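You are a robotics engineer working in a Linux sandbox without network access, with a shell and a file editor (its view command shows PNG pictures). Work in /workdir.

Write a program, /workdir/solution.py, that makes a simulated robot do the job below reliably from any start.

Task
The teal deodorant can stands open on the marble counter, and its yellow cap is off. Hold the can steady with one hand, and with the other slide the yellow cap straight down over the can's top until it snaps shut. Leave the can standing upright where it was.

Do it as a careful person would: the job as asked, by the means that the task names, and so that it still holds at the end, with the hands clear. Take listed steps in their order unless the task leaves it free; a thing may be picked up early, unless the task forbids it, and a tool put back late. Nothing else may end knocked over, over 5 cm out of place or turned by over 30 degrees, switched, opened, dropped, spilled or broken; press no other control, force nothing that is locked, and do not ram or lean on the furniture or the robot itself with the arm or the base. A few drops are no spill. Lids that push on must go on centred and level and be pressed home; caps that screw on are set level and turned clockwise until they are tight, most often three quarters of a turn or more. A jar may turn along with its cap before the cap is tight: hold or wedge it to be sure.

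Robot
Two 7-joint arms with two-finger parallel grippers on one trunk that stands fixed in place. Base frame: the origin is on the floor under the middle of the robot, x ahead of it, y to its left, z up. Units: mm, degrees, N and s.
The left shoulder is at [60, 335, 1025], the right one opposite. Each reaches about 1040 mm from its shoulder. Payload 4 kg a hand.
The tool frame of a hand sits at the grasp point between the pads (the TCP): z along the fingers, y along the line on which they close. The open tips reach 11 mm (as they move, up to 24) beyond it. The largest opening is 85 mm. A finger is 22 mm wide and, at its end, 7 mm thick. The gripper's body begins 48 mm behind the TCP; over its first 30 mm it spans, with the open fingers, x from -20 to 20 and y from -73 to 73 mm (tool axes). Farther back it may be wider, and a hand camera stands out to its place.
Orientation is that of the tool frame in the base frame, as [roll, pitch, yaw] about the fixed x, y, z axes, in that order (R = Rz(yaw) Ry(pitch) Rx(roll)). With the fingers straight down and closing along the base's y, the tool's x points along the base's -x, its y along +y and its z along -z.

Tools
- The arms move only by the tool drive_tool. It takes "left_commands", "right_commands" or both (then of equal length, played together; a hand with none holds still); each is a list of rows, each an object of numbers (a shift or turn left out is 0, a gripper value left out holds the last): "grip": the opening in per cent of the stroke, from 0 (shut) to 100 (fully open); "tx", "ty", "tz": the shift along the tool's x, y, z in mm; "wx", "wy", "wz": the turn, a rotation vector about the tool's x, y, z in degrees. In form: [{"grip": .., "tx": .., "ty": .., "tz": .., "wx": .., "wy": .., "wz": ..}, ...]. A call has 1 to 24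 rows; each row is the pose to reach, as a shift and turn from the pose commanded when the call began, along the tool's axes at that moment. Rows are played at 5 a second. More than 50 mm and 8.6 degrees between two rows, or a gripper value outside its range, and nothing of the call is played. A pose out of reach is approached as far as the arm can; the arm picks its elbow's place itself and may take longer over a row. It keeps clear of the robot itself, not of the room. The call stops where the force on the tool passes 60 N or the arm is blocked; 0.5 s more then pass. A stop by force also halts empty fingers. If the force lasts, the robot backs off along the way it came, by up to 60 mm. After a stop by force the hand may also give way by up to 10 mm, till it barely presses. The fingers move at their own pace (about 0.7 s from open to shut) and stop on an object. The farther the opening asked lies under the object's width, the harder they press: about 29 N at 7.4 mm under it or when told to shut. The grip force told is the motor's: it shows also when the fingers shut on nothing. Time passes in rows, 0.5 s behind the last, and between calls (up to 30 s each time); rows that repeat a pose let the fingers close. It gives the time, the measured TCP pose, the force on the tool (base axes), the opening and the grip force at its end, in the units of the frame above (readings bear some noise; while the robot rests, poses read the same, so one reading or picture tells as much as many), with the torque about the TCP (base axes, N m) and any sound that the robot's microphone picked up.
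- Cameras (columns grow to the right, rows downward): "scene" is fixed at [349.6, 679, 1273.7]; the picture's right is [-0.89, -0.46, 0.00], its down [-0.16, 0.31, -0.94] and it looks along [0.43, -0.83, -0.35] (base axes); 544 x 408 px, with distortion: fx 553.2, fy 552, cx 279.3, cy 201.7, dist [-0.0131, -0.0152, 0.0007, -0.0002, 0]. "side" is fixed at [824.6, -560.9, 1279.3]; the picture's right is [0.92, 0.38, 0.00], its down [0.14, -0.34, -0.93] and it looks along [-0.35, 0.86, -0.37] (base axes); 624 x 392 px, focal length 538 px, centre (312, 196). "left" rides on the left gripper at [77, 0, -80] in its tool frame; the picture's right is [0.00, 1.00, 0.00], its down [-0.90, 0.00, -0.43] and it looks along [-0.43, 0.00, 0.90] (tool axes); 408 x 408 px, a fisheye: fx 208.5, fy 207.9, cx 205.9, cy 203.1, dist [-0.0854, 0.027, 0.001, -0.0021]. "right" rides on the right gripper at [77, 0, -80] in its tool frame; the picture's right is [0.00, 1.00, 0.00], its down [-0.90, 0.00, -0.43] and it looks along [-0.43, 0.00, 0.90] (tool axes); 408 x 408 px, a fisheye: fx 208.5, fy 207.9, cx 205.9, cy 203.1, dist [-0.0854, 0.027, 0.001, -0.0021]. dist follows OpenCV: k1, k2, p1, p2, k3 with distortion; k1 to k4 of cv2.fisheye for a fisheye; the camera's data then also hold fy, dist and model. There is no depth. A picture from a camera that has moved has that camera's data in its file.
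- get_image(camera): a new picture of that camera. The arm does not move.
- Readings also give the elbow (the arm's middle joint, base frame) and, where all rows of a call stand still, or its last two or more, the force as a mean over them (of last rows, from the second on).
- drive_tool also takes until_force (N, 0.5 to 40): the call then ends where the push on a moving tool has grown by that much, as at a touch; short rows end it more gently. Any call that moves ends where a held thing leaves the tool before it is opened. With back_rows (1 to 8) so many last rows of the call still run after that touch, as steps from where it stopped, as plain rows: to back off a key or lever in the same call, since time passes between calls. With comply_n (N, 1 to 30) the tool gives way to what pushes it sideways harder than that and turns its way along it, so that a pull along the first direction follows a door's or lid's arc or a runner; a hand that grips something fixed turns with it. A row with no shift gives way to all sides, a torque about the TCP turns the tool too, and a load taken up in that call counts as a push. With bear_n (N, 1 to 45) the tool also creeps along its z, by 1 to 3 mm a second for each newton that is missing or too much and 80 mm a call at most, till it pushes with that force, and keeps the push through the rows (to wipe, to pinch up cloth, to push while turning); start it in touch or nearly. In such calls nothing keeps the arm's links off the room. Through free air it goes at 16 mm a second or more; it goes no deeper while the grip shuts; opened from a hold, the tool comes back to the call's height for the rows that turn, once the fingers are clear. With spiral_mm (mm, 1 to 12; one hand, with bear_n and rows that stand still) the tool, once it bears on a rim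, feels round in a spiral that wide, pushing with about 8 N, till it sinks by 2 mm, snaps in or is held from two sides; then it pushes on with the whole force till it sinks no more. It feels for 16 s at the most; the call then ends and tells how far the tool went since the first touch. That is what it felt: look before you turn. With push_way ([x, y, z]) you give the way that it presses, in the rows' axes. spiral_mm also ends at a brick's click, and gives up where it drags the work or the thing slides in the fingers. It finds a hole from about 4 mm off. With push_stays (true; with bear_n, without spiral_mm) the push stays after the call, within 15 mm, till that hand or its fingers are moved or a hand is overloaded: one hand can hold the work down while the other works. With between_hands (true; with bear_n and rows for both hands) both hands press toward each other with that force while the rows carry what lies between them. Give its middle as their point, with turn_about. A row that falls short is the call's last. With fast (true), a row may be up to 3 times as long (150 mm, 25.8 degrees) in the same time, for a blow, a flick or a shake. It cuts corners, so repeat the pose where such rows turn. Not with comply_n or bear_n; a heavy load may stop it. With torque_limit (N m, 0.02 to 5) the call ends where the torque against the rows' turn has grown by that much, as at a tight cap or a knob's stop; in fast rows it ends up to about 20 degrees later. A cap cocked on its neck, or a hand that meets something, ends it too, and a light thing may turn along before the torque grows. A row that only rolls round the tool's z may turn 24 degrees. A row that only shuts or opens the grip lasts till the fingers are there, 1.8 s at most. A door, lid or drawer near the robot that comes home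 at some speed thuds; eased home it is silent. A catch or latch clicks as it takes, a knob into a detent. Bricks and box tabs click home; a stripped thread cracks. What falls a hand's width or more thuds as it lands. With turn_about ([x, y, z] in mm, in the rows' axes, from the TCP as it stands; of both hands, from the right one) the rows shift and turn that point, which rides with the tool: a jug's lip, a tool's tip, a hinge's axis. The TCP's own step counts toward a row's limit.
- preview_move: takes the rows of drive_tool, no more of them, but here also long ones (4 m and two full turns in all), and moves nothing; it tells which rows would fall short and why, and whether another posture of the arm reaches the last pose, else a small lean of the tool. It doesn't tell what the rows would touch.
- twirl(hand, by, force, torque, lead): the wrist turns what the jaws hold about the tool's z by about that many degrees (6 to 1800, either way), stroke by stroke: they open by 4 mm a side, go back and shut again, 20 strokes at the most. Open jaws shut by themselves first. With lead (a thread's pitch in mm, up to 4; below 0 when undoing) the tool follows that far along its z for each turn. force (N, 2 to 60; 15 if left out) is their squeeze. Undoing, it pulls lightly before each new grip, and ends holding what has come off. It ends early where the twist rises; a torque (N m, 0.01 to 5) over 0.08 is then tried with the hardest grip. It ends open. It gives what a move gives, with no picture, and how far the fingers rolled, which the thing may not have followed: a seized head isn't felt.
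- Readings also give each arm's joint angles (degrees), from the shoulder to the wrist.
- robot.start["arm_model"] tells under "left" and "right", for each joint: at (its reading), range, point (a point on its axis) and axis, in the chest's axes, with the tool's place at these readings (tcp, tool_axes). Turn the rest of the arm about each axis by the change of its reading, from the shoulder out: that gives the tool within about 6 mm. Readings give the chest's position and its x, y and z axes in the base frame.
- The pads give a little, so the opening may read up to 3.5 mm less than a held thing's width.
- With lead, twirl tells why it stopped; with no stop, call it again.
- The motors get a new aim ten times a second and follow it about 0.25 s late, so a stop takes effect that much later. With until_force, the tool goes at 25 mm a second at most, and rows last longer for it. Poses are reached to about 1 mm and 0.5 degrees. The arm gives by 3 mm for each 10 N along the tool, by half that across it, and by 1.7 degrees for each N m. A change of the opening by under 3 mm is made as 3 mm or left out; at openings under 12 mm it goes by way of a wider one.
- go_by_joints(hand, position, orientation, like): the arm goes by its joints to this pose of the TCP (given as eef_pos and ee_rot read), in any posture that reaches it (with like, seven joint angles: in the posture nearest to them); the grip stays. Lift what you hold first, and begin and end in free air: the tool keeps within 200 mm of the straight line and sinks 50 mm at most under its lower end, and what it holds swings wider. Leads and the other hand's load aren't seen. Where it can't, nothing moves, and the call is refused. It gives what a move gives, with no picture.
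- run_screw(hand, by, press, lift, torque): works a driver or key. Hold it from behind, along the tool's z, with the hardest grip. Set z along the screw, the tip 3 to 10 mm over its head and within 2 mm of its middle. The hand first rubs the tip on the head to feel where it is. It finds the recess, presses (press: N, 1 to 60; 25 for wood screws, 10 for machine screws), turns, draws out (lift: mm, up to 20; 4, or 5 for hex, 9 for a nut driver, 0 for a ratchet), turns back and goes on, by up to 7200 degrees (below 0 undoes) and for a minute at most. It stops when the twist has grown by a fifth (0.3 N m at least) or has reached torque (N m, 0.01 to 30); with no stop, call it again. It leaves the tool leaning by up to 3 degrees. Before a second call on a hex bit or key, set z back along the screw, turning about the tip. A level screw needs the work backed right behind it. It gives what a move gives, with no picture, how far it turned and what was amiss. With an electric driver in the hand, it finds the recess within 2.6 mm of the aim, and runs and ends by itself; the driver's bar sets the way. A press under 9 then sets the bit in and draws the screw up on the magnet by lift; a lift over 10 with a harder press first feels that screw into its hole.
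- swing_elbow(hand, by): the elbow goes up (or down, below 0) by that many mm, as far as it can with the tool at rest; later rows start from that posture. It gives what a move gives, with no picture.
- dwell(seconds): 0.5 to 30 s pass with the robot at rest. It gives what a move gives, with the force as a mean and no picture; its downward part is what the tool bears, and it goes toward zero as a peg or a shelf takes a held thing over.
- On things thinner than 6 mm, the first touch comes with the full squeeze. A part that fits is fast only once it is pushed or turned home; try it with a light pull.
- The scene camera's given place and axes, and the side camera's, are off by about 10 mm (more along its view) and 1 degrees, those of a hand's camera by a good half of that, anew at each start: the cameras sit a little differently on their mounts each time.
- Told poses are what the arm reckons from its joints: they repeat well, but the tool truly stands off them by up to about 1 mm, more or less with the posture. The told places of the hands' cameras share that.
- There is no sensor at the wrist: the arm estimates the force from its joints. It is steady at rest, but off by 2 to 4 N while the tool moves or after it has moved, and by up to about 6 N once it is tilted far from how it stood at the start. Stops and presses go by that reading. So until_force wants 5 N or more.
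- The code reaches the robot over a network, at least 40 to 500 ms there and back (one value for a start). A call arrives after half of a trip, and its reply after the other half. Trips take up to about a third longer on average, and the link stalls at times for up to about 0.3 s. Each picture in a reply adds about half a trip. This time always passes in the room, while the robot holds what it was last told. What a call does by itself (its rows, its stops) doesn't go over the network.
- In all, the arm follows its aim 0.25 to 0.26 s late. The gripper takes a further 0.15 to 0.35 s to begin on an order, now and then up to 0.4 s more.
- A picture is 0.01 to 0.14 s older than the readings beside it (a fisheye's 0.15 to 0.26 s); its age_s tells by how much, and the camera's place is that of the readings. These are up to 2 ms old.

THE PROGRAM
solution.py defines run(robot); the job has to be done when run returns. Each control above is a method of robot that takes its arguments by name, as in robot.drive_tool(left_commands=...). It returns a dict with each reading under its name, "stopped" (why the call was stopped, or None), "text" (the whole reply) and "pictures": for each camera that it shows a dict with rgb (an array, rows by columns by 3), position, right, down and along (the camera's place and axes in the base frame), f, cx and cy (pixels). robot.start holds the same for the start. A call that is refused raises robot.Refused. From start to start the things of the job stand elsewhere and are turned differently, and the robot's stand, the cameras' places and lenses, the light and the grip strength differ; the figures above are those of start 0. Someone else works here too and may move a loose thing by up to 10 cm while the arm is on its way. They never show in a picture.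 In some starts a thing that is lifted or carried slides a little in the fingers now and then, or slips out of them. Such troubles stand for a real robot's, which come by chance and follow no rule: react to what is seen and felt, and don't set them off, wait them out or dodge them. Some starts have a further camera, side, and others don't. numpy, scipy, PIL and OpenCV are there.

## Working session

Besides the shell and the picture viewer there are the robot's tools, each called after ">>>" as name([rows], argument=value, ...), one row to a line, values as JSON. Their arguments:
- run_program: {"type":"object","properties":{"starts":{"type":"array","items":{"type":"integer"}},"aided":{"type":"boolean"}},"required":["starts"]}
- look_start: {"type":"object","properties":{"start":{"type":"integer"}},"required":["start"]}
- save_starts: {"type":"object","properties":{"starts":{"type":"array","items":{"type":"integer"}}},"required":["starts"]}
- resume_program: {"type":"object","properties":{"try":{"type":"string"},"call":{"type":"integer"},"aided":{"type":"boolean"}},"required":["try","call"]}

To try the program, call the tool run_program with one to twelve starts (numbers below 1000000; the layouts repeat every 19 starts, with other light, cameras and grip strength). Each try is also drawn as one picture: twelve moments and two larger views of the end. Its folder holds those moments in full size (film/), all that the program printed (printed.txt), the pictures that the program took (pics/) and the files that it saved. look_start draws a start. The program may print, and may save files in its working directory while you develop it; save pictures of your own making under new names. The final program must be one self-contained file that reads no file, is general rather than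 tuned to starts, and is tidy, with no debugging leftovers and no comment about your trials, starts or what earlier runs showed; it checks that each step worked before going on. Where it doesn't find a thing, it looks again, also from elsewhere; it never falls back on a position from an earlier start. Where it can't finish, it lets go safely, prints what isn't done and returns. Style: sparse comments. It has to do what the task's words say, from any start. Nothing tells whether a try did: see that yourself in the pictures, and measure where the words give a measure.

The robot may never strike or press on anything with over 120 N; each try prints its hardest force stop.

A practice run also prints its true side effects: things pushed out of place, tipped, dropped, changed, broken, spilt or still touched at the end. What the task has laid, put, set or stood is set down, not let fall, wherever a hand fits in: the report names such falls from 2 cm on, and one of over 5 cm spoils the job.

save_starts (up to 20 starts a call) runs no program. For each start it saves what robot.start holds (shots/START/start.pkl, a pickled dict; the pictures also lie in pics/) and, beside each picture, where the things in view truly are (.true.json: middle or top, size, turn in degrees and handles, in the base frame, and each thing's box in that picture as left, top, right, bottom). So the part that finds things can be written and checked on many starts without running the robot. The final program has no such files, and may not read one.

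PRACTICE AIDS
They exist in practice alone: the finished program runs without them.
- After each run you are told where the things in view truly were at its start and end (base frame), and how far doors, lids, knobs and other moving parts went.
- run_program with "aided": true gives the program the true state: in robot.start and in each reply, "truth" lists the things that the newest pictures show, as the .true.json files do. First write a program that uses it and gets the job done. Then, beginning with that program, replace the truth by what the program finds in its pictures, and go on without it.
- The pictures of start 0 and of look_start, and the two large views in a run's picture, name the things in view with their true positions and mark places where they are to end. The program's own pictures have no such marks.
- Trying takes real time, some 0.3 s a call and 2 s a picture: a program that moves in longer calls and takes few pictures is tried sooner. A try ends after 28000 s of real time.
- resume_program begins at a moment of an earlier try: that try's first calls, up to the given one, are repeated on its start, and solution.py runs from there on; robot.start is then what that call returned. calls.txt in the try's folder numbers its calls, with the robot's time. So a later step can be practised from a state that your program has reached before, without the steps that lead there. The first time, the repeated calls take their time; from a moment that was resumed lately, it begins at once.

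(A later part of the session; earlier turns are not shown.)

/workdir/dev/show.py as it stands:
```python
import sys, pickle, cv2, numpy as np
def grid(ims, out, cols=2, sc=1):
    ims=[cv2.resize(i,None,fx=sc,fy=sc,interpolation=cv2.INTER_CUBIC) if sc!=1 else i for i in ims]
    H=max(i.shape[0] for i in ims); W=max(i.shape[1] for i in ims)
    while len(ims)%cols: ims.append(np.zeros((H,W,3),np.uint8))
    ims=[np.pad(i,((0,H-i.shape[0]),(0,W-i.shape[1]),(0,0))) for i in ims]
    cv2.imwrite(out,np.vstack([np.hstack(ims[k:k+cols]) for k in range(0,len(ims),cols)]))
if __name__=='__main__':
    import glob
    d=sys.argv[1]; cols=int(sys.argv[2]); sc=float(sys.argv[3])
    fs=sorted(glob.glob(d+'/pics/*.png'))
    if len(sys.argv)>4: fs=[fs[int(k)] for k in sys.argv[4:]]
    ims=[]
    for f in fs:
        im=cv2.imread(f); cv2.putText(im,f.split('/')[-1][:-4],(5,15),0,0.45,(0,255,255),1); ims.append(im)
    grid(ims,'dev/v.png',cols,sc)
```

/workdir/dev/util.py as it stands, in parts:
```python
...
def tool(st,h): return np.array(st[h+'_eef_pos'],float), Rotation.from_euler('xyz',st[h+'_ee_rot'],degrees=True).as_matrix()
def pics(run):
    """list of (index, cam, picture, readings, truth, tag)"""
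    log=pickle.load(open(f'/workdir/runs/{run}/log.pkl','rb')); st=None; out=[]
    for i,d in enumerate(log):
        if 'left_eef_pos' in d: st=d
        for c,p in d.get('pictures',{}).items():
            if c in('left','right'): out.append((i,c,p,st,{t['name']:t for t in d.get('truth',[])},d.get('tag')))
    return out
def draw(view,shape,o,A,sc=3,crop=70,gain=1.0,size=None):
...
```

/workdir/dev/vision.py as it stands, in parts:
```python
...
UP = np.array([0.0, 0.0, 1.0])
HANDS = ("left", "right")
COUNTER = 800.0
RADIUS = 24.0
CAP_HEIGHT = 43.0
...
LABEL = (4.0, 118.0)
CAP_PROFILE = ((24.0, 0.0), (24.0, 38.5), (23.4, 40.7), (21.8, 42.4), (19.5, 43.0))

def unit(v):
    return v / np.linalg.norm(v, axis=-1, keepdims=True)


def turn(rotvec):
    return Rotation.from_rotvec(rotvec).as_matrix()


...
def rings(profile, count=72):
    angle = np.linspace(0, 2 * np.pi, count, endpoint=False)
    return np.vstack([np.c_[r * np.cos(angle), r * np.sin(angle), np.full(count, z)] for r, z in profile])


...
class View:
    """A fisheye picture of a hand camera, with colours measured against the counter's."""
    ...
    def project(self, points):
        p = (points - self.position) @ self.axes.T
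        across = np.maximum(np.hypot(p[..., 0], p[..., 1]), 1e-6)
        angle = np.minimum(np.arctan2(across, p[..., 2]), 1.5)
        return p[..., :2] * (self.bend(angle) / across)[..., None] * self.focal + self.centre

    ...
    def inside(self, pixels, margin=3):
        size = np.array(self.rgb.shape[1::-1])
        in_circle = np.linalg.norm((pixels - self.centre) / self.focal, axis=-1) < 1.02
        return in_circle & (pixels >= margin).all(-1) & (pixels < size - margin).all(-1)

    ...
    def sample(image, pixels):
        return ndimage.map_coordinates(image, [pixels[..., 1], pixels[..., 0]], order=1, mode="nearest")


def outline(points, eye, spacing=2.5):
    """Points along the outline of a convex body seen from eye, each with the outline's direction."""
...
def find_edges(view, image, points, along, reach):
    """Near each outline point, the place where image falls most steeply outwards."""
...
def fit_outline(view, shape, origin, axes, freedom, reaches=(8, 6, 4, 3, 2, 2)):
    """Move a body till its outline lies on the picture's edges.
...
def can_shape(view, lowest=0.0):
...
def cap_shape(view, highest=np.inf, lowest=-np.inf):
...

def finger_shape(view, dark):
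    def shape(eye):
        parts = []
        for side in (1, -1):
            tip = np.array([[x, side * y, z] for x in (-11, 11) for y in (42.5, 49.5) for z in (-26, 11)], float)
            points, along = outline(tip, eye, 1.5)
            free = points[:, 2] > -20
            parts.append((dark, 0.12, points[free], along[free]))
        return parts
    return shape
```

View /workdir/dev/v.png

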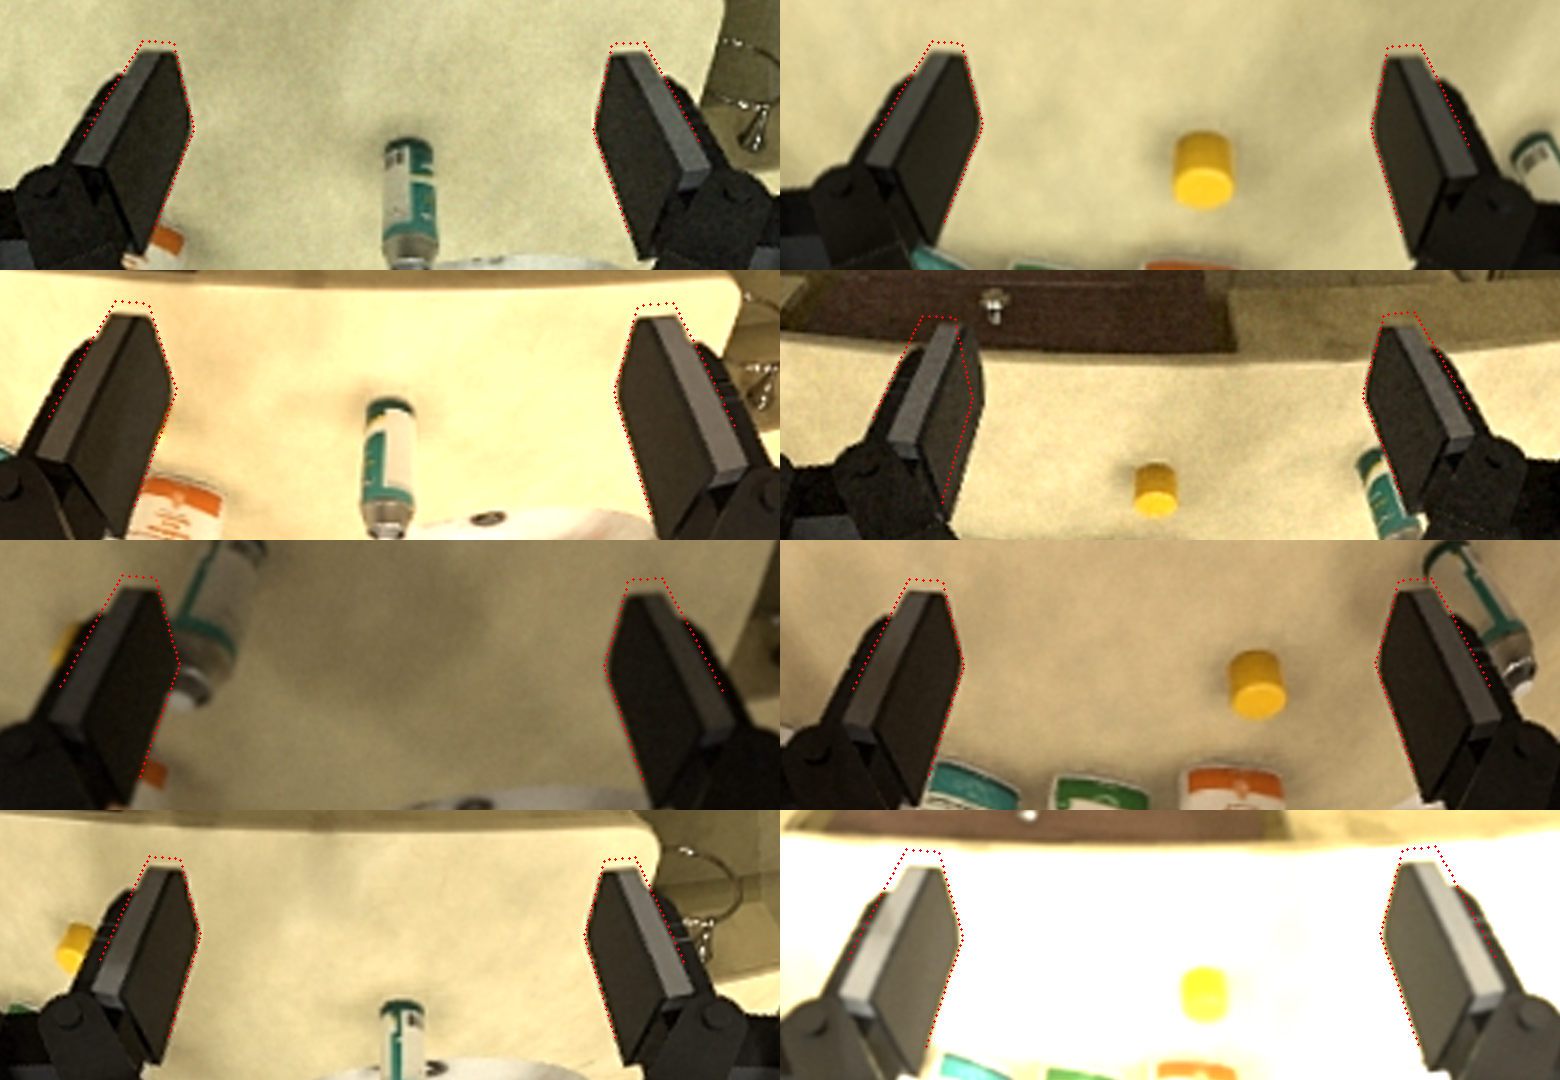

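```bash
cd /workdir/dev; cat > t2.py <<'E'
from util import *; from vision import *
import itertools
np.set_printoptions(precision=2,suppress=True)
def fshape(view,dark,half,zt,yo,xm=0):
    def shape(eye):
        parts=[]
        for side in (1,-1):
            tip=np.array([[x+xm,side*y,z] for x in(-half,half) for y in(42.5,yo) for z in(-26,zt)],float)
            p,a=outline(tip,eye,1.0)
            free=np.where(p[:,0]>xm,p[:,2]>zt-5,p[:,2]>-20)
            parts.append((dark,0.12,p[free],a[free]))
        return parts
    return shape
V=[]
for i in range(19):
    s=pickle.load(open(f'/workdir/shots/{i}/start.pkl','rb'))
    for h in HANDS: V.append((View(s['pictures'][h]),*tool(s,h)))
for half,yo in itertools.product((8.5,9.3,10,11),(49.5,50.5)):
    res=[]
    for v,p,R in V:
        sh=fshape(v,-v.colour.mean(2),half,11,yo)
        o,A,q=fit_outline(v,sh,p,R,[5,5,7,.008,.008,.008],(20,16,12,8,6,4,3,2,2))
        e=[]
        for im,l,pp,aa in sh((v.position-o)@A):
            f,n,st=find_edges(v,im,o+pp@A.T,aa@A.T,3); e.append(((f-v.project(o+pp@A.T))*n).sum(1))
        e=np.concatenate(e)
        res.append(np.r_[(o-p)@R,q,np.median(np.abs(e)),np.mean(np.minimum(np.abs(e),2))])
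    res=np.array(res); print(half,yo,np.median(res,0),res.mean(0)[:3],res.std(0)[:3],res[:,3].min())
E
python3 t2.py
```

```text
8.5 49.5 [-1.15 -0.44 -0.36  0.8   0.12  0.51] [-2.03 -0.56 -0.61] [4.21 3.51 7.04] 0.7627118644067796
8.5 50.5 [-1.15 -0.34 -0.36  0.78  0.12  0.54] [-2.02 -0.56 -0.58] [4.21 3.51 7.03] 0.75
9.3 49.5 [-0.23 -0.46 -0.27  0.91  0.16  0.37] [-1.14 -0.57 -0.51] [4.21 3.51 7.08] 0.7886178861788617
9.3 50.5 [-0.18 -0.44 -0.25  0.99  0.18  0.29] [-1.08 -0.57 -0.49] [4.21 3.51 7.09] 0.776
10 49.5 [ 0.25 -0.36 -0.63  0.96  0.16  0.33] [-0.61 -0.56 -0.91] [4.22 3.5  7.02] 0.7580645161290323
10 50.5 [ 0.17 -0.35 -0.7   0.98  0.18  0.3 ] [-0.7  -0.56 -0.92] [4.22 3.51 7.05] 0.746031746031746
11 49.5 [ 1.32 -0.44 -0.44  0.79  0.14  0.53] [ 0.44 -0.57 -0.7 ] [4.22 3.51 7.04] 0.734375
11 50.5 [ 1.33 -0.44 -0.44  0.78  0.14  0.56] [ 0.44 -0.57 -0.7 ] [4.22 3.51 7.04] 0.7230769230769231
```

```bash
cd /workdir/dev; python3 - <<'E'
s=open('vision.py').read()
a=s.index('def finger_shape')
s=s[:a]+'''def camera_offset(pictures, position, axes):
    """How far the camera sits off its told place (tool axes), from the open fingertips in its pictures.

    position and axes are the tool's at the last picture.
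    """
    view = View(pictures[-1])
    dark = -np.max([View(picture, white=view.white).colour.mean(2) for picture in pictures], axis=0)
    tips = [np.array([[x, side * y, z] for x in (-9.6, 9.6) for y in (42.5, 50.2) for z in (-26, 11)])
            for side in (1, -1)]

    def shape(eye):
        parts = []
        for tip in tips:
            points, along = outline(tip, eye, 1.0)
            free = points[:, 2] > np.where(points[:, 0] > 0, 6, -20)
            parts.append((dark, 0.12, points[free], along[free]))
        return parts

    fits = [fit_outline(view, shape, position + axes @ guess, axes, (6, 6, 8, 1e-3, 1e-3, 1e-3), (16, 10, 6, 4, 3, 2))
            for guess in np.vstack([np.zeros(3), 9 * np.eye(3), -9 * np.eye(3)])]
    seen_at, _, share = max(fits, key=lambda fit: fit[2])
    return (position - seen_at) @ axes if share > 0.7 else None


def fit_can(view, foot, freedom=(20, 20, 3), lowest=0.0, reaches=(8, 6, 4, 3, 2, 2)):
    foot, _, share = fit_outline(view, can_shape(view, lowest), foot, np.eye(3), (*freedom, 0.01, 0.01, 1e-4), reaches)
    return foot, share


def fit_cap(view, rim, freedom=(20, 20, 3), reaches=(8, 6, 4, 3, 2, 2)):
    rim, _, share = fit_outline(view, cap_shape(view), rim, np.eye(3), (*freedom, 0.01, 0.01, 1e-4), reaches)
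    return rim, share


def on_level(view, pixel, height):
    ray = view.ray(pixel)
    return view.position + ray * (height - view.position[2]) / min(ray[2], -1e-3)


def cap_candidates(view):
    """Yellow patches of the cap's size, as (how well it matches, place on the counter)."""
    count, _, stats, centres = cv2.connectedComponentsWithStats((view.yellow > 0.5).astype(np.uint8))
    found = []
    for area, centre in zip(stats[1:, cv2.CC_STAT_AREA], centres[1:]):
        if area < 25:
            continue
        place = on_level(view, centre, COUNTER + CAP_HEIGHT / 2) * (1, 1, 0) + COUNTER * UP
        if not (REACH_X[0] < place[0] < REACH_X[1] and REACH_Y[0] < place[1] < REACH_Y[1]):
            continue
        whole = cv2.contourArea(cv2.convexHull(view.project(place + rings(CAP_PROFILE, 24)).astype(np.float32)))
        match = min(area / whole, whole / area)
        if match > 0.3:
            found.append((match, place))
    return found


def can_likeness(view, feet):
    """How much the picture looks like the can standing at each of these places, from 0 to 1."""
    towards = unit((view.position - feet) * (1, 1, 0))
    across = np.cross(UP, towards)

    def mean(image, angles, heights, radius=RADIUS):
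        angle, height = (a.ravel() for a in np.meshgrid(np.radians(angles), heights))
        points = (feet[:, None] + height[:, None] * UP
                  + radius * (np.cos(angle)[:, None] * towards[:, None] + np.sin(angle)[:, None] * across[:, None]))
        pixels = view.project(points)
        return (view.sample(image, pixels) * view.inside(pixels)).mean(1)

    front = (-45, -15, 15, 45)
    bands = np.sqrt(mean(view.teal, front, (8,)) * mean(view.teal, front, (112,)))
    body = mean(view.foreign, (-35, 0, 35), (25, 45, 65, 85))
    shoulder = 1 - mean(view.teal, (-30, 0, 30), (132, 140), 19)
    flanks = [mean(view.teal, (side,), (10, 35, 60, 85, 112), 35) for side in (-90, 90)]
    ground = mean(view.foreign, (-90, -45, 0, 45, 90), (0,), 40)
    return bands * body * shoulder * (1 - np.maximum(*flanks)) * (1 - 0.7 * ground)
'''
s=s.replace("CAP_PROFILE = (","REACH_X = (500.0, 980.0)\nREACH_Y = (-520.0, 520.0)\nCAP_PROFILE = (",1)
open('vision.py','w').write(s)
E
cat > t3.py <<'E'
from util import *; from vision import *
import time
np.set_printoptions(precision=1,suppress=True,linewidth=200)
CAP={1:(760,-80),7:(710,-80),10:(810,-30),11:(710,-130),12:(760,-30),13:(710,-30),14:(810,-80),17:(760,-80),21:(810,-80)}
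x,y=np.meshgrid(np.arange(500,980,5.),np.arange(-520,520,5.),indexing='ij'); feet=np.stack([x.ravel(),y.ravel(),np.full(x.size,800.)],1)
for s in CAP:
    P=pics(f'007_start{s}'); can=np.array(P[-1][4]['deodorant can']['centre'],float); can[2]=800; cap=np.r_[CAP[s],800.]
    for h in HANDS:
        pp=[p for p in P if p[1]==h]
        t=time.time(); off=camera_offset([p[2] for p in pp],*tool(pp[-1][3],h)); t=time.time()-t
        line=f'{s} {h} off {off}'
        for p in pp:
            v=View(p[2],tool(p[3],h)[1]@off)
            t=time.time(); L=can_likeness(v,feet); t=time.time()-t
            near=np.linalg.norm(feet-can,axis=1)<35; k=np.argmax(L*near); k2=np.argmax(L*~(np.linalg.norm(feet-can,axis=1)<60))
            f,q=fit_can(v,feet[k],reaches=(4,3,2,2))
            c=cap_candidates(v)
            line+=f'\n     can {L[k]:.2f} {(feet[k]-can)[:2]} fit {f-can} {q:.2f} false {L[k2]:.2f} {feet[k2][:2]} | cap '+' '.join(f'{m:.2f}{(pl-cap)[:2]}' for m,pl in c)
            if c:
                f,q=fit_cap(v,max(c,key=lambda a:a[0])[1],reaches=(4,3,2,2)); line+=f' fit {f-cap} {q:.2f}'
        print(line)
print(t)
E
python3 t3.py
```

```text
1 left off [1.3 1.4 3.6]
     can 0.00 [-171. -408.] fit [-171.1 -408.4    0. ] 0.00 false 0.00 [ 500. -520.] | cap 0.81[-4.5  0.2] fit [ 0.9 -2.5 -1.1] 1.00
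     can 0.15 [ 9. -8.] fit [ 9.8 -9.6 -0.2] 0.57 false 0.03 [ 930. -285.] | cap 0.83[ 5.3 -4.2] fit [ 7.1 -9.8 -1.4] 0.94
1 right off [ 2.2 -1.1 -8.4]
     can 0.00 [-1. -8.] fit [-2.   1.2  0.2] 0.38 false 0.01 [ 925. -360.] | cap 
     can 0.08 [4. 7.] fit [6.4 4.  0.2] 0.34 false 0.03 [ 950. -335.] | cap 0.82[5.5 4.5] fit [ 8.7  7.5 -2.2] 1.00
7 left off [-0.9 -2.  -0.7]
     can 0.21 [7. 4.] fit [ 6.   9.6 -0.4] 0.49 false 0.00 [ 500. -520.] | cap 
     can 0.38 [ 7. -6.] fit [ 6.  -7.3 -1.6] 0.71 false 0.08 [795. -55.] | cap 0.78[ 1.6 -0.9] fit [ 5.2 -3.6 -0.9] 0.68
7 right off [-7.  -5.7 -0.3]
     can 0.00 [-233. -561.] fit [-244.2 -565.1   -0. ] 0.06 false 0.01 [ 910. -165.] | cap 0.78[-2.2  1. ] fit [ 3.3  0.7 -0.6] 0.55
     can 0.02 [2. 4.] fit [ 2.8  1.3 -0.3] 0.29 false 0.04 [ 965. -330.] | cap 0.79[ 1.4 -1.4] fit [ 5.2  0.1 -0.9] 0.56
10 left off [ 3.   2.2 -2.3]
     can 0.00 [-373. -599.] fit [-365.8 -591.7   -0.1] 0.34 false 0.00 [ 500. -520.] | cap 0.69[-1.1  4. ] fit [-5.   2.5 -0.5] 0.53
     can 0.01 [ 7. -4.] fit [ 5.3 -1.6 -0.8] 0.43 false 0.03 [965.  30.] | cap 0.73[2.1 3.2] fit [ 8.1 -0.4 -0.6] 0.57
10 right off [-4.3  1.4  7.8]
     can 0.05 [12.  1.] fit [14.1  1.4 -0.1] 0.46 false 0.00 [ 500. -520.] | cap 0.78[ 1.4 -3.3] fit [ 5.2 -4.7 -0.8] 0.71
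     can 0.09 [2. 6.] fit [ 6.2 -0.9 -0.2] 0.40 false 0.00 [ 975. -310.] | cap 0.83[-0.5  2.9] fit [ 2.8  4.2 -1.2] 0.75
11 left off [-2.2  1.   6.4]
     can 0.00 [-102. -543.] fit [-102. -543.    0.] 0.00 false 0.00 [ 500. -520.] | cap 
     can 0.06 [-2.  2.] fit [-6.1  2.8 -0.3] 0.38 false 0.02 [ 865. -295.] | cap 0.75[-5.  13.2] fit [ 0.2  7.5 -0.4] 0.54
11 right off [ 1.4 -2.4  3.1]
     can 0.03 [3. 2.] fit [ 0.4 -2.3 -0.2] 0.40 false 0.01 [ 955. -310.] | cap 0.84[-5.3  2.5] 0.32[140.6  -0.6] fit [-3.1  5.1 -1.1] 0.67
     can 0.01 [3. 7.] fit [ 1.4  3.5 -0.2] 0.36 false 0.06 [ 965. -380.] | cap 0.86[3.9 0.4] fit [ 6.6  2.1 -1.9] 0.79
12 left off [-3.1  1.  -1.4]
     can 0.00 [-333. -434.] fit [-343.7 -430.9   -0.2] 0.41 false 0.00 [ 500. -520.] | cap 0.77[-8.5  4.6] fit [-9.6  0.6 -0.6] 0.62
     can 0.03 [ 17. -19.] fit [ 20.3 -21.7  -0.3] 0.64 false 0.11 [ 935. -265.] | cap 0.37[165.6  -8.8] 0.89[ 12.6 -12.3] fit [ 14.8 -14.8  -1.8] 0.95
12 right off [-2.1 -1.7 13.6]
     can 0.17 [ 2. -4.] fit [ 1.5 -0.8 -0.6] 0.60 false 0.14 [900. -85.] | cap 0.79[-6.7 -5.6] fit [-1.7 -6.1 -0.7] 0.56
     can 0.35 [ 2. 11.] fit [ 2.7 11.9 -1. ] 0.63 false 0.02 [ 935. -285.] | cap 0.79[-4.6  6.3] fit [-0.6  8.5 -0.9] 0.59
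13 left off [-3.4 -0.9 -0.5]
     can 0.02 [ 0. -6.] fit [ -0.6 -11.5  -0. ] 0.29 false 0.00 [ 500. -520.] | cap 
     can 0.00 [-10. -26.] fit [ -5.3 -27.3   0. ] 0.06 false 0.03 [ 875. -205.] | cap 0.84[3.3 5. ] fit [ 4.   0.1 -1.3] 0.83
13 right off [-2.3 -4.4  2.2]
     can 0.00 [ -95. -821.] fit [ -95. -821.    0.] 0.00 false 0.00 [ 905. -115.] | cap 0.75[-6.8 -3.4] fit [-2.9 -5.4 -0.6] 0.56
     can 0.00 [ -95. -821.] fit [ -95. -821.    0.] 0.00 false 0.03 [ 895. -290.] | cap 0.79[ 5.3 -0.3] fit [ 8.8  2.8 -1. ] 0.68
14 left off [-0.3 -3.7  2.7]
     can 0.02 [12.  0.] fit [14.2 -3.6 -0.7] 0.74 false 0.00 [ 500. -520.] | cap 0.79[ 1.4 -1.7] fit [ 6.3 -4.2 -0.9] 1.00
     can 0.12 [2. 0.] fit [ 4.5  1.2 -0.9] 0.51 false 0.05 [975. -15.] | cap 0.33[143.9   7.2] 0.77[-2.7  9.3] fit [ 2.8  4.5 -0.7] 0.72
14 right off [1.5 3.2 1.8]
     can 0.06 [-3.  0.] fit [-3.3 -6.  -0.1] 0.47 false 0.00 [ 500. -520.] | cap 0.84[-6.6 -6.4] fit [-2.3 -7.6 -1. ] 0.74
     can 0.11 [ 7. 10.] fit [ 7.5 13.7 -0.4] 0.59 false 0.00 [ 500. -520.] | cap 0.84[0.6 4.2] fit [ 2.9  7.9 -2. ] 1.00
17 left off [10.9  2.2 -7.2]
     can 0.36 [6. 5.] fit [10.   6.2 -0.2] 0.48 false 0.00 [ 500. -520.] | cap 
     can 0.44 [11. -5.] fit [10.1 -4.2 -1.2] 0.62 false 0.03 [ 930. -280.] | cap 0.34[156.   -2.2] 0.85[ 5.3 -5.2] fit [ 6.7 -9.5 -1.6] 1.00
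17 right off [-1.1 -1.1 14.4]
     can 0.00 [6. 5.] fit [-2.2  7.6 -0.3] 0.27 false 0.00 [ 955. -330.] | cap 0.83[-0.9 -2.1] 0.39[146.1 -10.1] fit [ 2.6 -0.8 -1.2] 0.92
     can 0.07 [ 6. 20.] fit [10.9 23.1 -0.5] 0.53 false 0.02 [ 945. -335.] | cap 0.86[2.5 3.8] fit [ 5.6  5.6 -2.1] 0.90
21 left off [ 1.3  7.9 -4.8]
     can 0.28 [3. 2.] fit [ 4.6  5.8 -0.6] 0.51 false 0.00 [ 500. -520.] | cap 0.65[-0.4  5.2] fit [-4.5  1.8 -0.4] 0.50
     can 0.38 [13. -8.] fit [ 11.7 -10.1  -1.3] 0.61 false 0.01 [880. -55.] | cap 0.75[ 8.9 -6.4] fit [ 10.9 -13.2  -0.6] 0.66
21 right off [ 2.8 -3.4  9.9]
     can 0.18 [-2.  2.] fit [-0.6  1.6 -0.5] 0.48 false 0.00 [ 500. -520.] | cap 0.72[-11.2   4.3] fit [-5.8  7.2 -0.4] 0.55
     can 0.10 [ 3. 12.] fit [10.2  4.4 -0.6] 0.46 false 0.00 [ 500. -520.] | cap 0.81[3.4 2. ] fit [ 4.7  5.8 -1.1] 0.68
0.27763843536376953
```

```bash
cd /workdir/dev; cat > t4.py <<'E'
from util import *; from vision import *
np.set_printoptions(precision=1,suppress=True,linewidth=200)
ims=[]
for s,h in ((1,'right'),(11,'right'),(17,'left'),(17,'right'),(12,'left'),(10,'left'),(7,'right'),(13,'left')):
    P=pics(f'007_start{s}'); can=np.array(P[-1][4]['deodorant can']['centre'],float); can[2]=800
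    pp=[p for p in P if p[1]==h]
    off=camera_offset([p[2] for p in pp],*tool(pp[-1][3],h)); p=pp[-1]
    v=View(p[2],tool(p[3],h)[1]@off)
    a=draw(v,can_shape(v),can,np.eye(3),4,size=(25,42),gain=1.3)
    v.rgb=np.dstack([v.yellow,v.teal,v.foreign*.6])*255
    b=draw(v,can_shape(v),can,np.eye(3),4,size=(25,42))
    ims+= [a,b]
grid(ims,'v.png',8)
P=pics('003_start0'); s0=pickle.load(open('/workdir/shots/0/start.pkl','rb'))
for h in HANDS:
    pp=[p for p in P if p[1]==h]
    off=camera_offset([s0['pictures'][h],pp[0][2]],*tool(pp[0][3],h)); print(h,off)
    w=View(s0['pictures'][h]).white
    for p in pp:
        v=View(p[2],tool(p[3],h)[1]@off,w); can=np.r_[p[4]['deodorant can']['centre'][:2],800.]; cap=np.array(p[4]['lid']['centre'])-[0,0,21.5]
        f,q=fit_can(v,can,(10,10,10)); g,r=fit_cap(v,cap,(10,10,10))
        print(p[0],p[5],'can',f-can,round(q,2),'cap',g-cap,round(r,2))
E
python3 t4.py
```

```text
left [-4.3  2.4 -6.8]
4 pre can [ 3.1 -3.2 -0.5] 0.46 cap [  5.5 -13.5  -6. ] 1.0
6 pre2 can [ 6.8 -8.7 -2.1] 0.47 cap [  4.7 -14.6  -5.9] 1.0
8 at can [ 5.1 -6.2 -1.8] 0.45 cap [  3.6 -12.4  -5.6] 1.0
10 held can [ 6.5 -5.8 -2. ] 0.42 cap [  3.5 -13.5  -5.5] 1.0
22 near can [ 5.7 -5.8 -2.2] 0.42 cap [-0.8 -3.6  0. ] 0.98
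25 over can [ 5.7 -5.6 -2. ] 0.45 cap [ 2.  -4.9  0.8] 0.74
28 170 can [ 5.5 -5.7 -1.9] 0.44 cap [ 1.5 -4.   2.4] 0.62
32 150 can [ 5.1 -5.5 -1.8] 0.43 cap [ 1.3 -3.3  0.1] 0.53
35 144 can [ 5.  -5.6 -2. ] 0.43 cap [ 1.5 -3.5 -0.2] 0.52
38 138 can [ 5.9 -5.9 -2.1] 0.41 cap [ 1.6 -3.  -0.1] 0.53
41 132 can [ 5.6 -5.5 -5.7] 0.22 cap [ 2.2 -4.1  0.8] 0.48
43 open can [ 5.3 -5.4 -0. ] 0.18 cap [ 1.7 -3.5  0.8] 0.55
47 end can [ 1.9 -4.6 -0.7] 0.43 cap [ 4.3 -5.7 -0.7] 0.96
right [ 0.9  5.6 -7.7]
13 pre can [-5.6  6.1  0.9] 0.47 cap [ 4.   4.5 -5.1] 1.0
15 at can [-9.9  2.6  1.1] 0.33 cap [ 2.1  3.5 -4.5] 0.8
17 held can [-9.8  2.6  0.9] 0.38 cap [ 3.5  5.3 -8.1] 0.79
19 lifted can [-8.8  3.   0.9] 0.31 cap [ 3.6  4.7 -7.9] 0.77
21 near can [ 7.6 -7.4  0.9] 0.28 cap [ 1.2  4.5 -7.2] 0.79
24 over can [0.4 6.  1.4] 0.08 cap [ 1.3  4.1 -6.9] 0.79
48 end can [ 1.7  4.9 -0.3] 0.36 cap [ 1.9  4.7 -3.1] 1.0
```

View /workdir/dev/v.png

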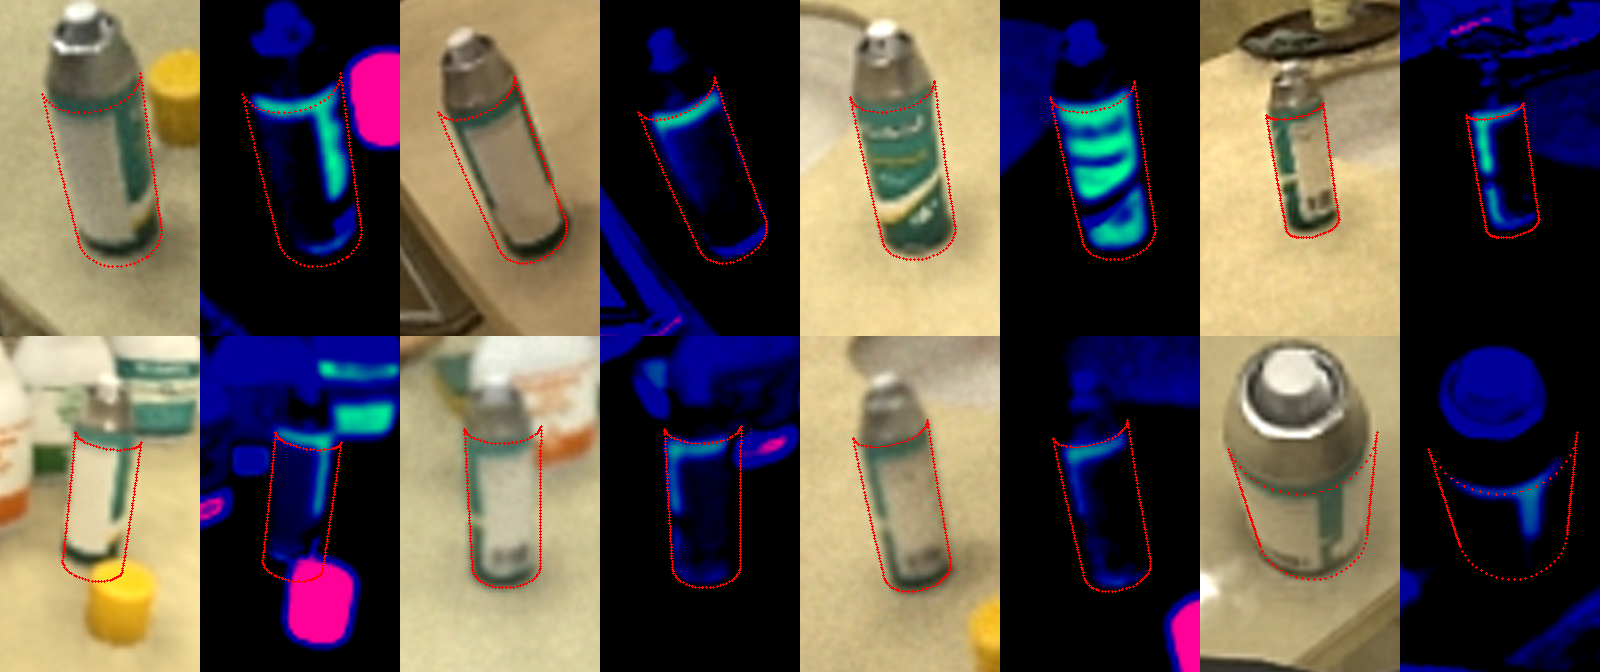

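```bash
cd /workdir/dev; cat > ba.py <<'E'
from util import *; from vision import *
import vision, copy
from scipy.optimize import least_squares
np.set_printoptions(precision=2,suppress=True,linewidth=200)
P=pics('003_start0')+pics('002_start0')+pics('004_start0')[:2]; s0=pickle.load(open('/workdir/shots/0/start.pkl','rb'))
W={h:View(s0['pictures'][h]).white for h in HANDS}
obs=[]
for i,h,p,st,T,tag in P:
    v=View(p,0,W[h]); R=tool(st,h)[1]
    can=np.r_[733.,214,800.]; cap=np.array(T['lid']['centre'])-[0,0,21.5]
    if cap[2]<801: cap[2]=800
    if h=='left' and tag in('pre','pre2','at','held','end','') or h=='right' and tag in ('',): obs.append((h,v,R,'can',can))
    if cap[2]==800 and tag!='held' or tag=='end' or (h=='left' and tag=='over'): obs.append((h,v,R,'cap',cap))
# x: mountL(6) mountR(6) canR lab0 lab1 capR capH
x=np.r_[-4.3,2.4,-6.8,0,0,0, .9,5.6,-7.7,0,0,0, 24,4,118,24,43]
def cam(o,x):
    h,v,R=o[:3]; m=x[:6] if h=='left' else x[6:12]
    w=copy.copy(v); w.position=v.position+R@m[:3]; w.axes=v.axes@turn(R@np.radians(m[3:])).T; return w
def scale(kind,p,x):
    if kind=='can': return np.c_[p[:,:2]*x[12]/24,x[13]+(p[:,2]-4)/114*(x[14]-x[13])]
    return np.c_[p[:,:2]*x[15]/24,p[:,2]*x[16]/43]
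for reach in (8,6,4,3,2,2):
    D=[]
    for o in obs:
        w=cam(o,x); sh=(can_shape if o[3]=='can' else cap_shape)(w)
        for im,l,p,a in sh(w.position-o[4]):
            f,n,s=find_edges(w,im,o[4]+scale(o[3],p,x),a,reach); k=s>l
            if k.sum(): D.append((o,p[k],f[k],n[k]))
    def res(x): return np.concatenate([((cam(o,x).project(o[4]+scale(o[3],p,x))-f)*n).sum(1) for o,p,f,n in D])
    r=least_squares(res,x,loss='cauchy',f_scale=reach*.25); x=r.x
    print(x,np.median(np.abs(r.fun)))
ims=[]
for o in obs:
    w=cam(o,x); sh=(can_shape if o[3]=='can' else cap_shape)(w)
    s2=lambda e:[(a,b,scale(o[3],p,x),t) for a,b,p,t in sh(e)]
    if np.linalg.norm(w.position-o[4])<260: ims.append(draw(w,s2,o[4],np.eye(3),2.5,size=(65,95),gain=1.3))
grid(ims[:10],'v.png',5)
for h in HANDS:
    pp=[p for p in P if p[1]==h]
    print(camera_offset([s0['pictures'][h],pp[0][2]],*tool(pp[0][3],h)))
E
python3 ba.py
```

```text
[ -4.18   1.44  -7.02  -0.38   0.03  -0.48  -0.09   7.09  -8.31  -0.29  -0.11   0.08  21.32   4.93 118.06  22.64  42.49] 0.3521079711668024
[ -4.26   1.66  -7.62  -0.32   0.07  -0.49  -0.05   7.05  -8.31  -0.29  -0.11   0.08  21.25   4.37 117.85  22.69  42.67] 0.31914522297859876
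[ -4.46   1.81  -8.04  -0.29   0.11  -0.43  -0.23   7.02  -8.18  -0.27  -0.08   0.02  21.37   4.23 117.68  22.69  42.6 ] 0.2976021273449885
[ -4.54   1.9   -8.41  -0.25   0.13  -0.43  -0.3    7.    -8.21  -0.25  -0.05  -0.02  21.49   4.1  117.59  22.7   42.57] 0.2893376955302413
[ -4.66   2.    -8.67  -0.24   0.15  -0.41  -0.45   7.    -8.19  -0.24  -0.02  -0.05  21.61   4.02 117.51  22.68  42.53] 0.26840772489177683
[ -4.64   2.02  -8.71  -0.23   0.15  -0.41  -0.44   7.    -8.21  -0.24  -0.02  -0.04  21.62   4.   117.52  22.68  42.54] 0.27204326850225485
[-4.34  2.41 -6.78]
[ 0.9   5.61 -7.72]
```

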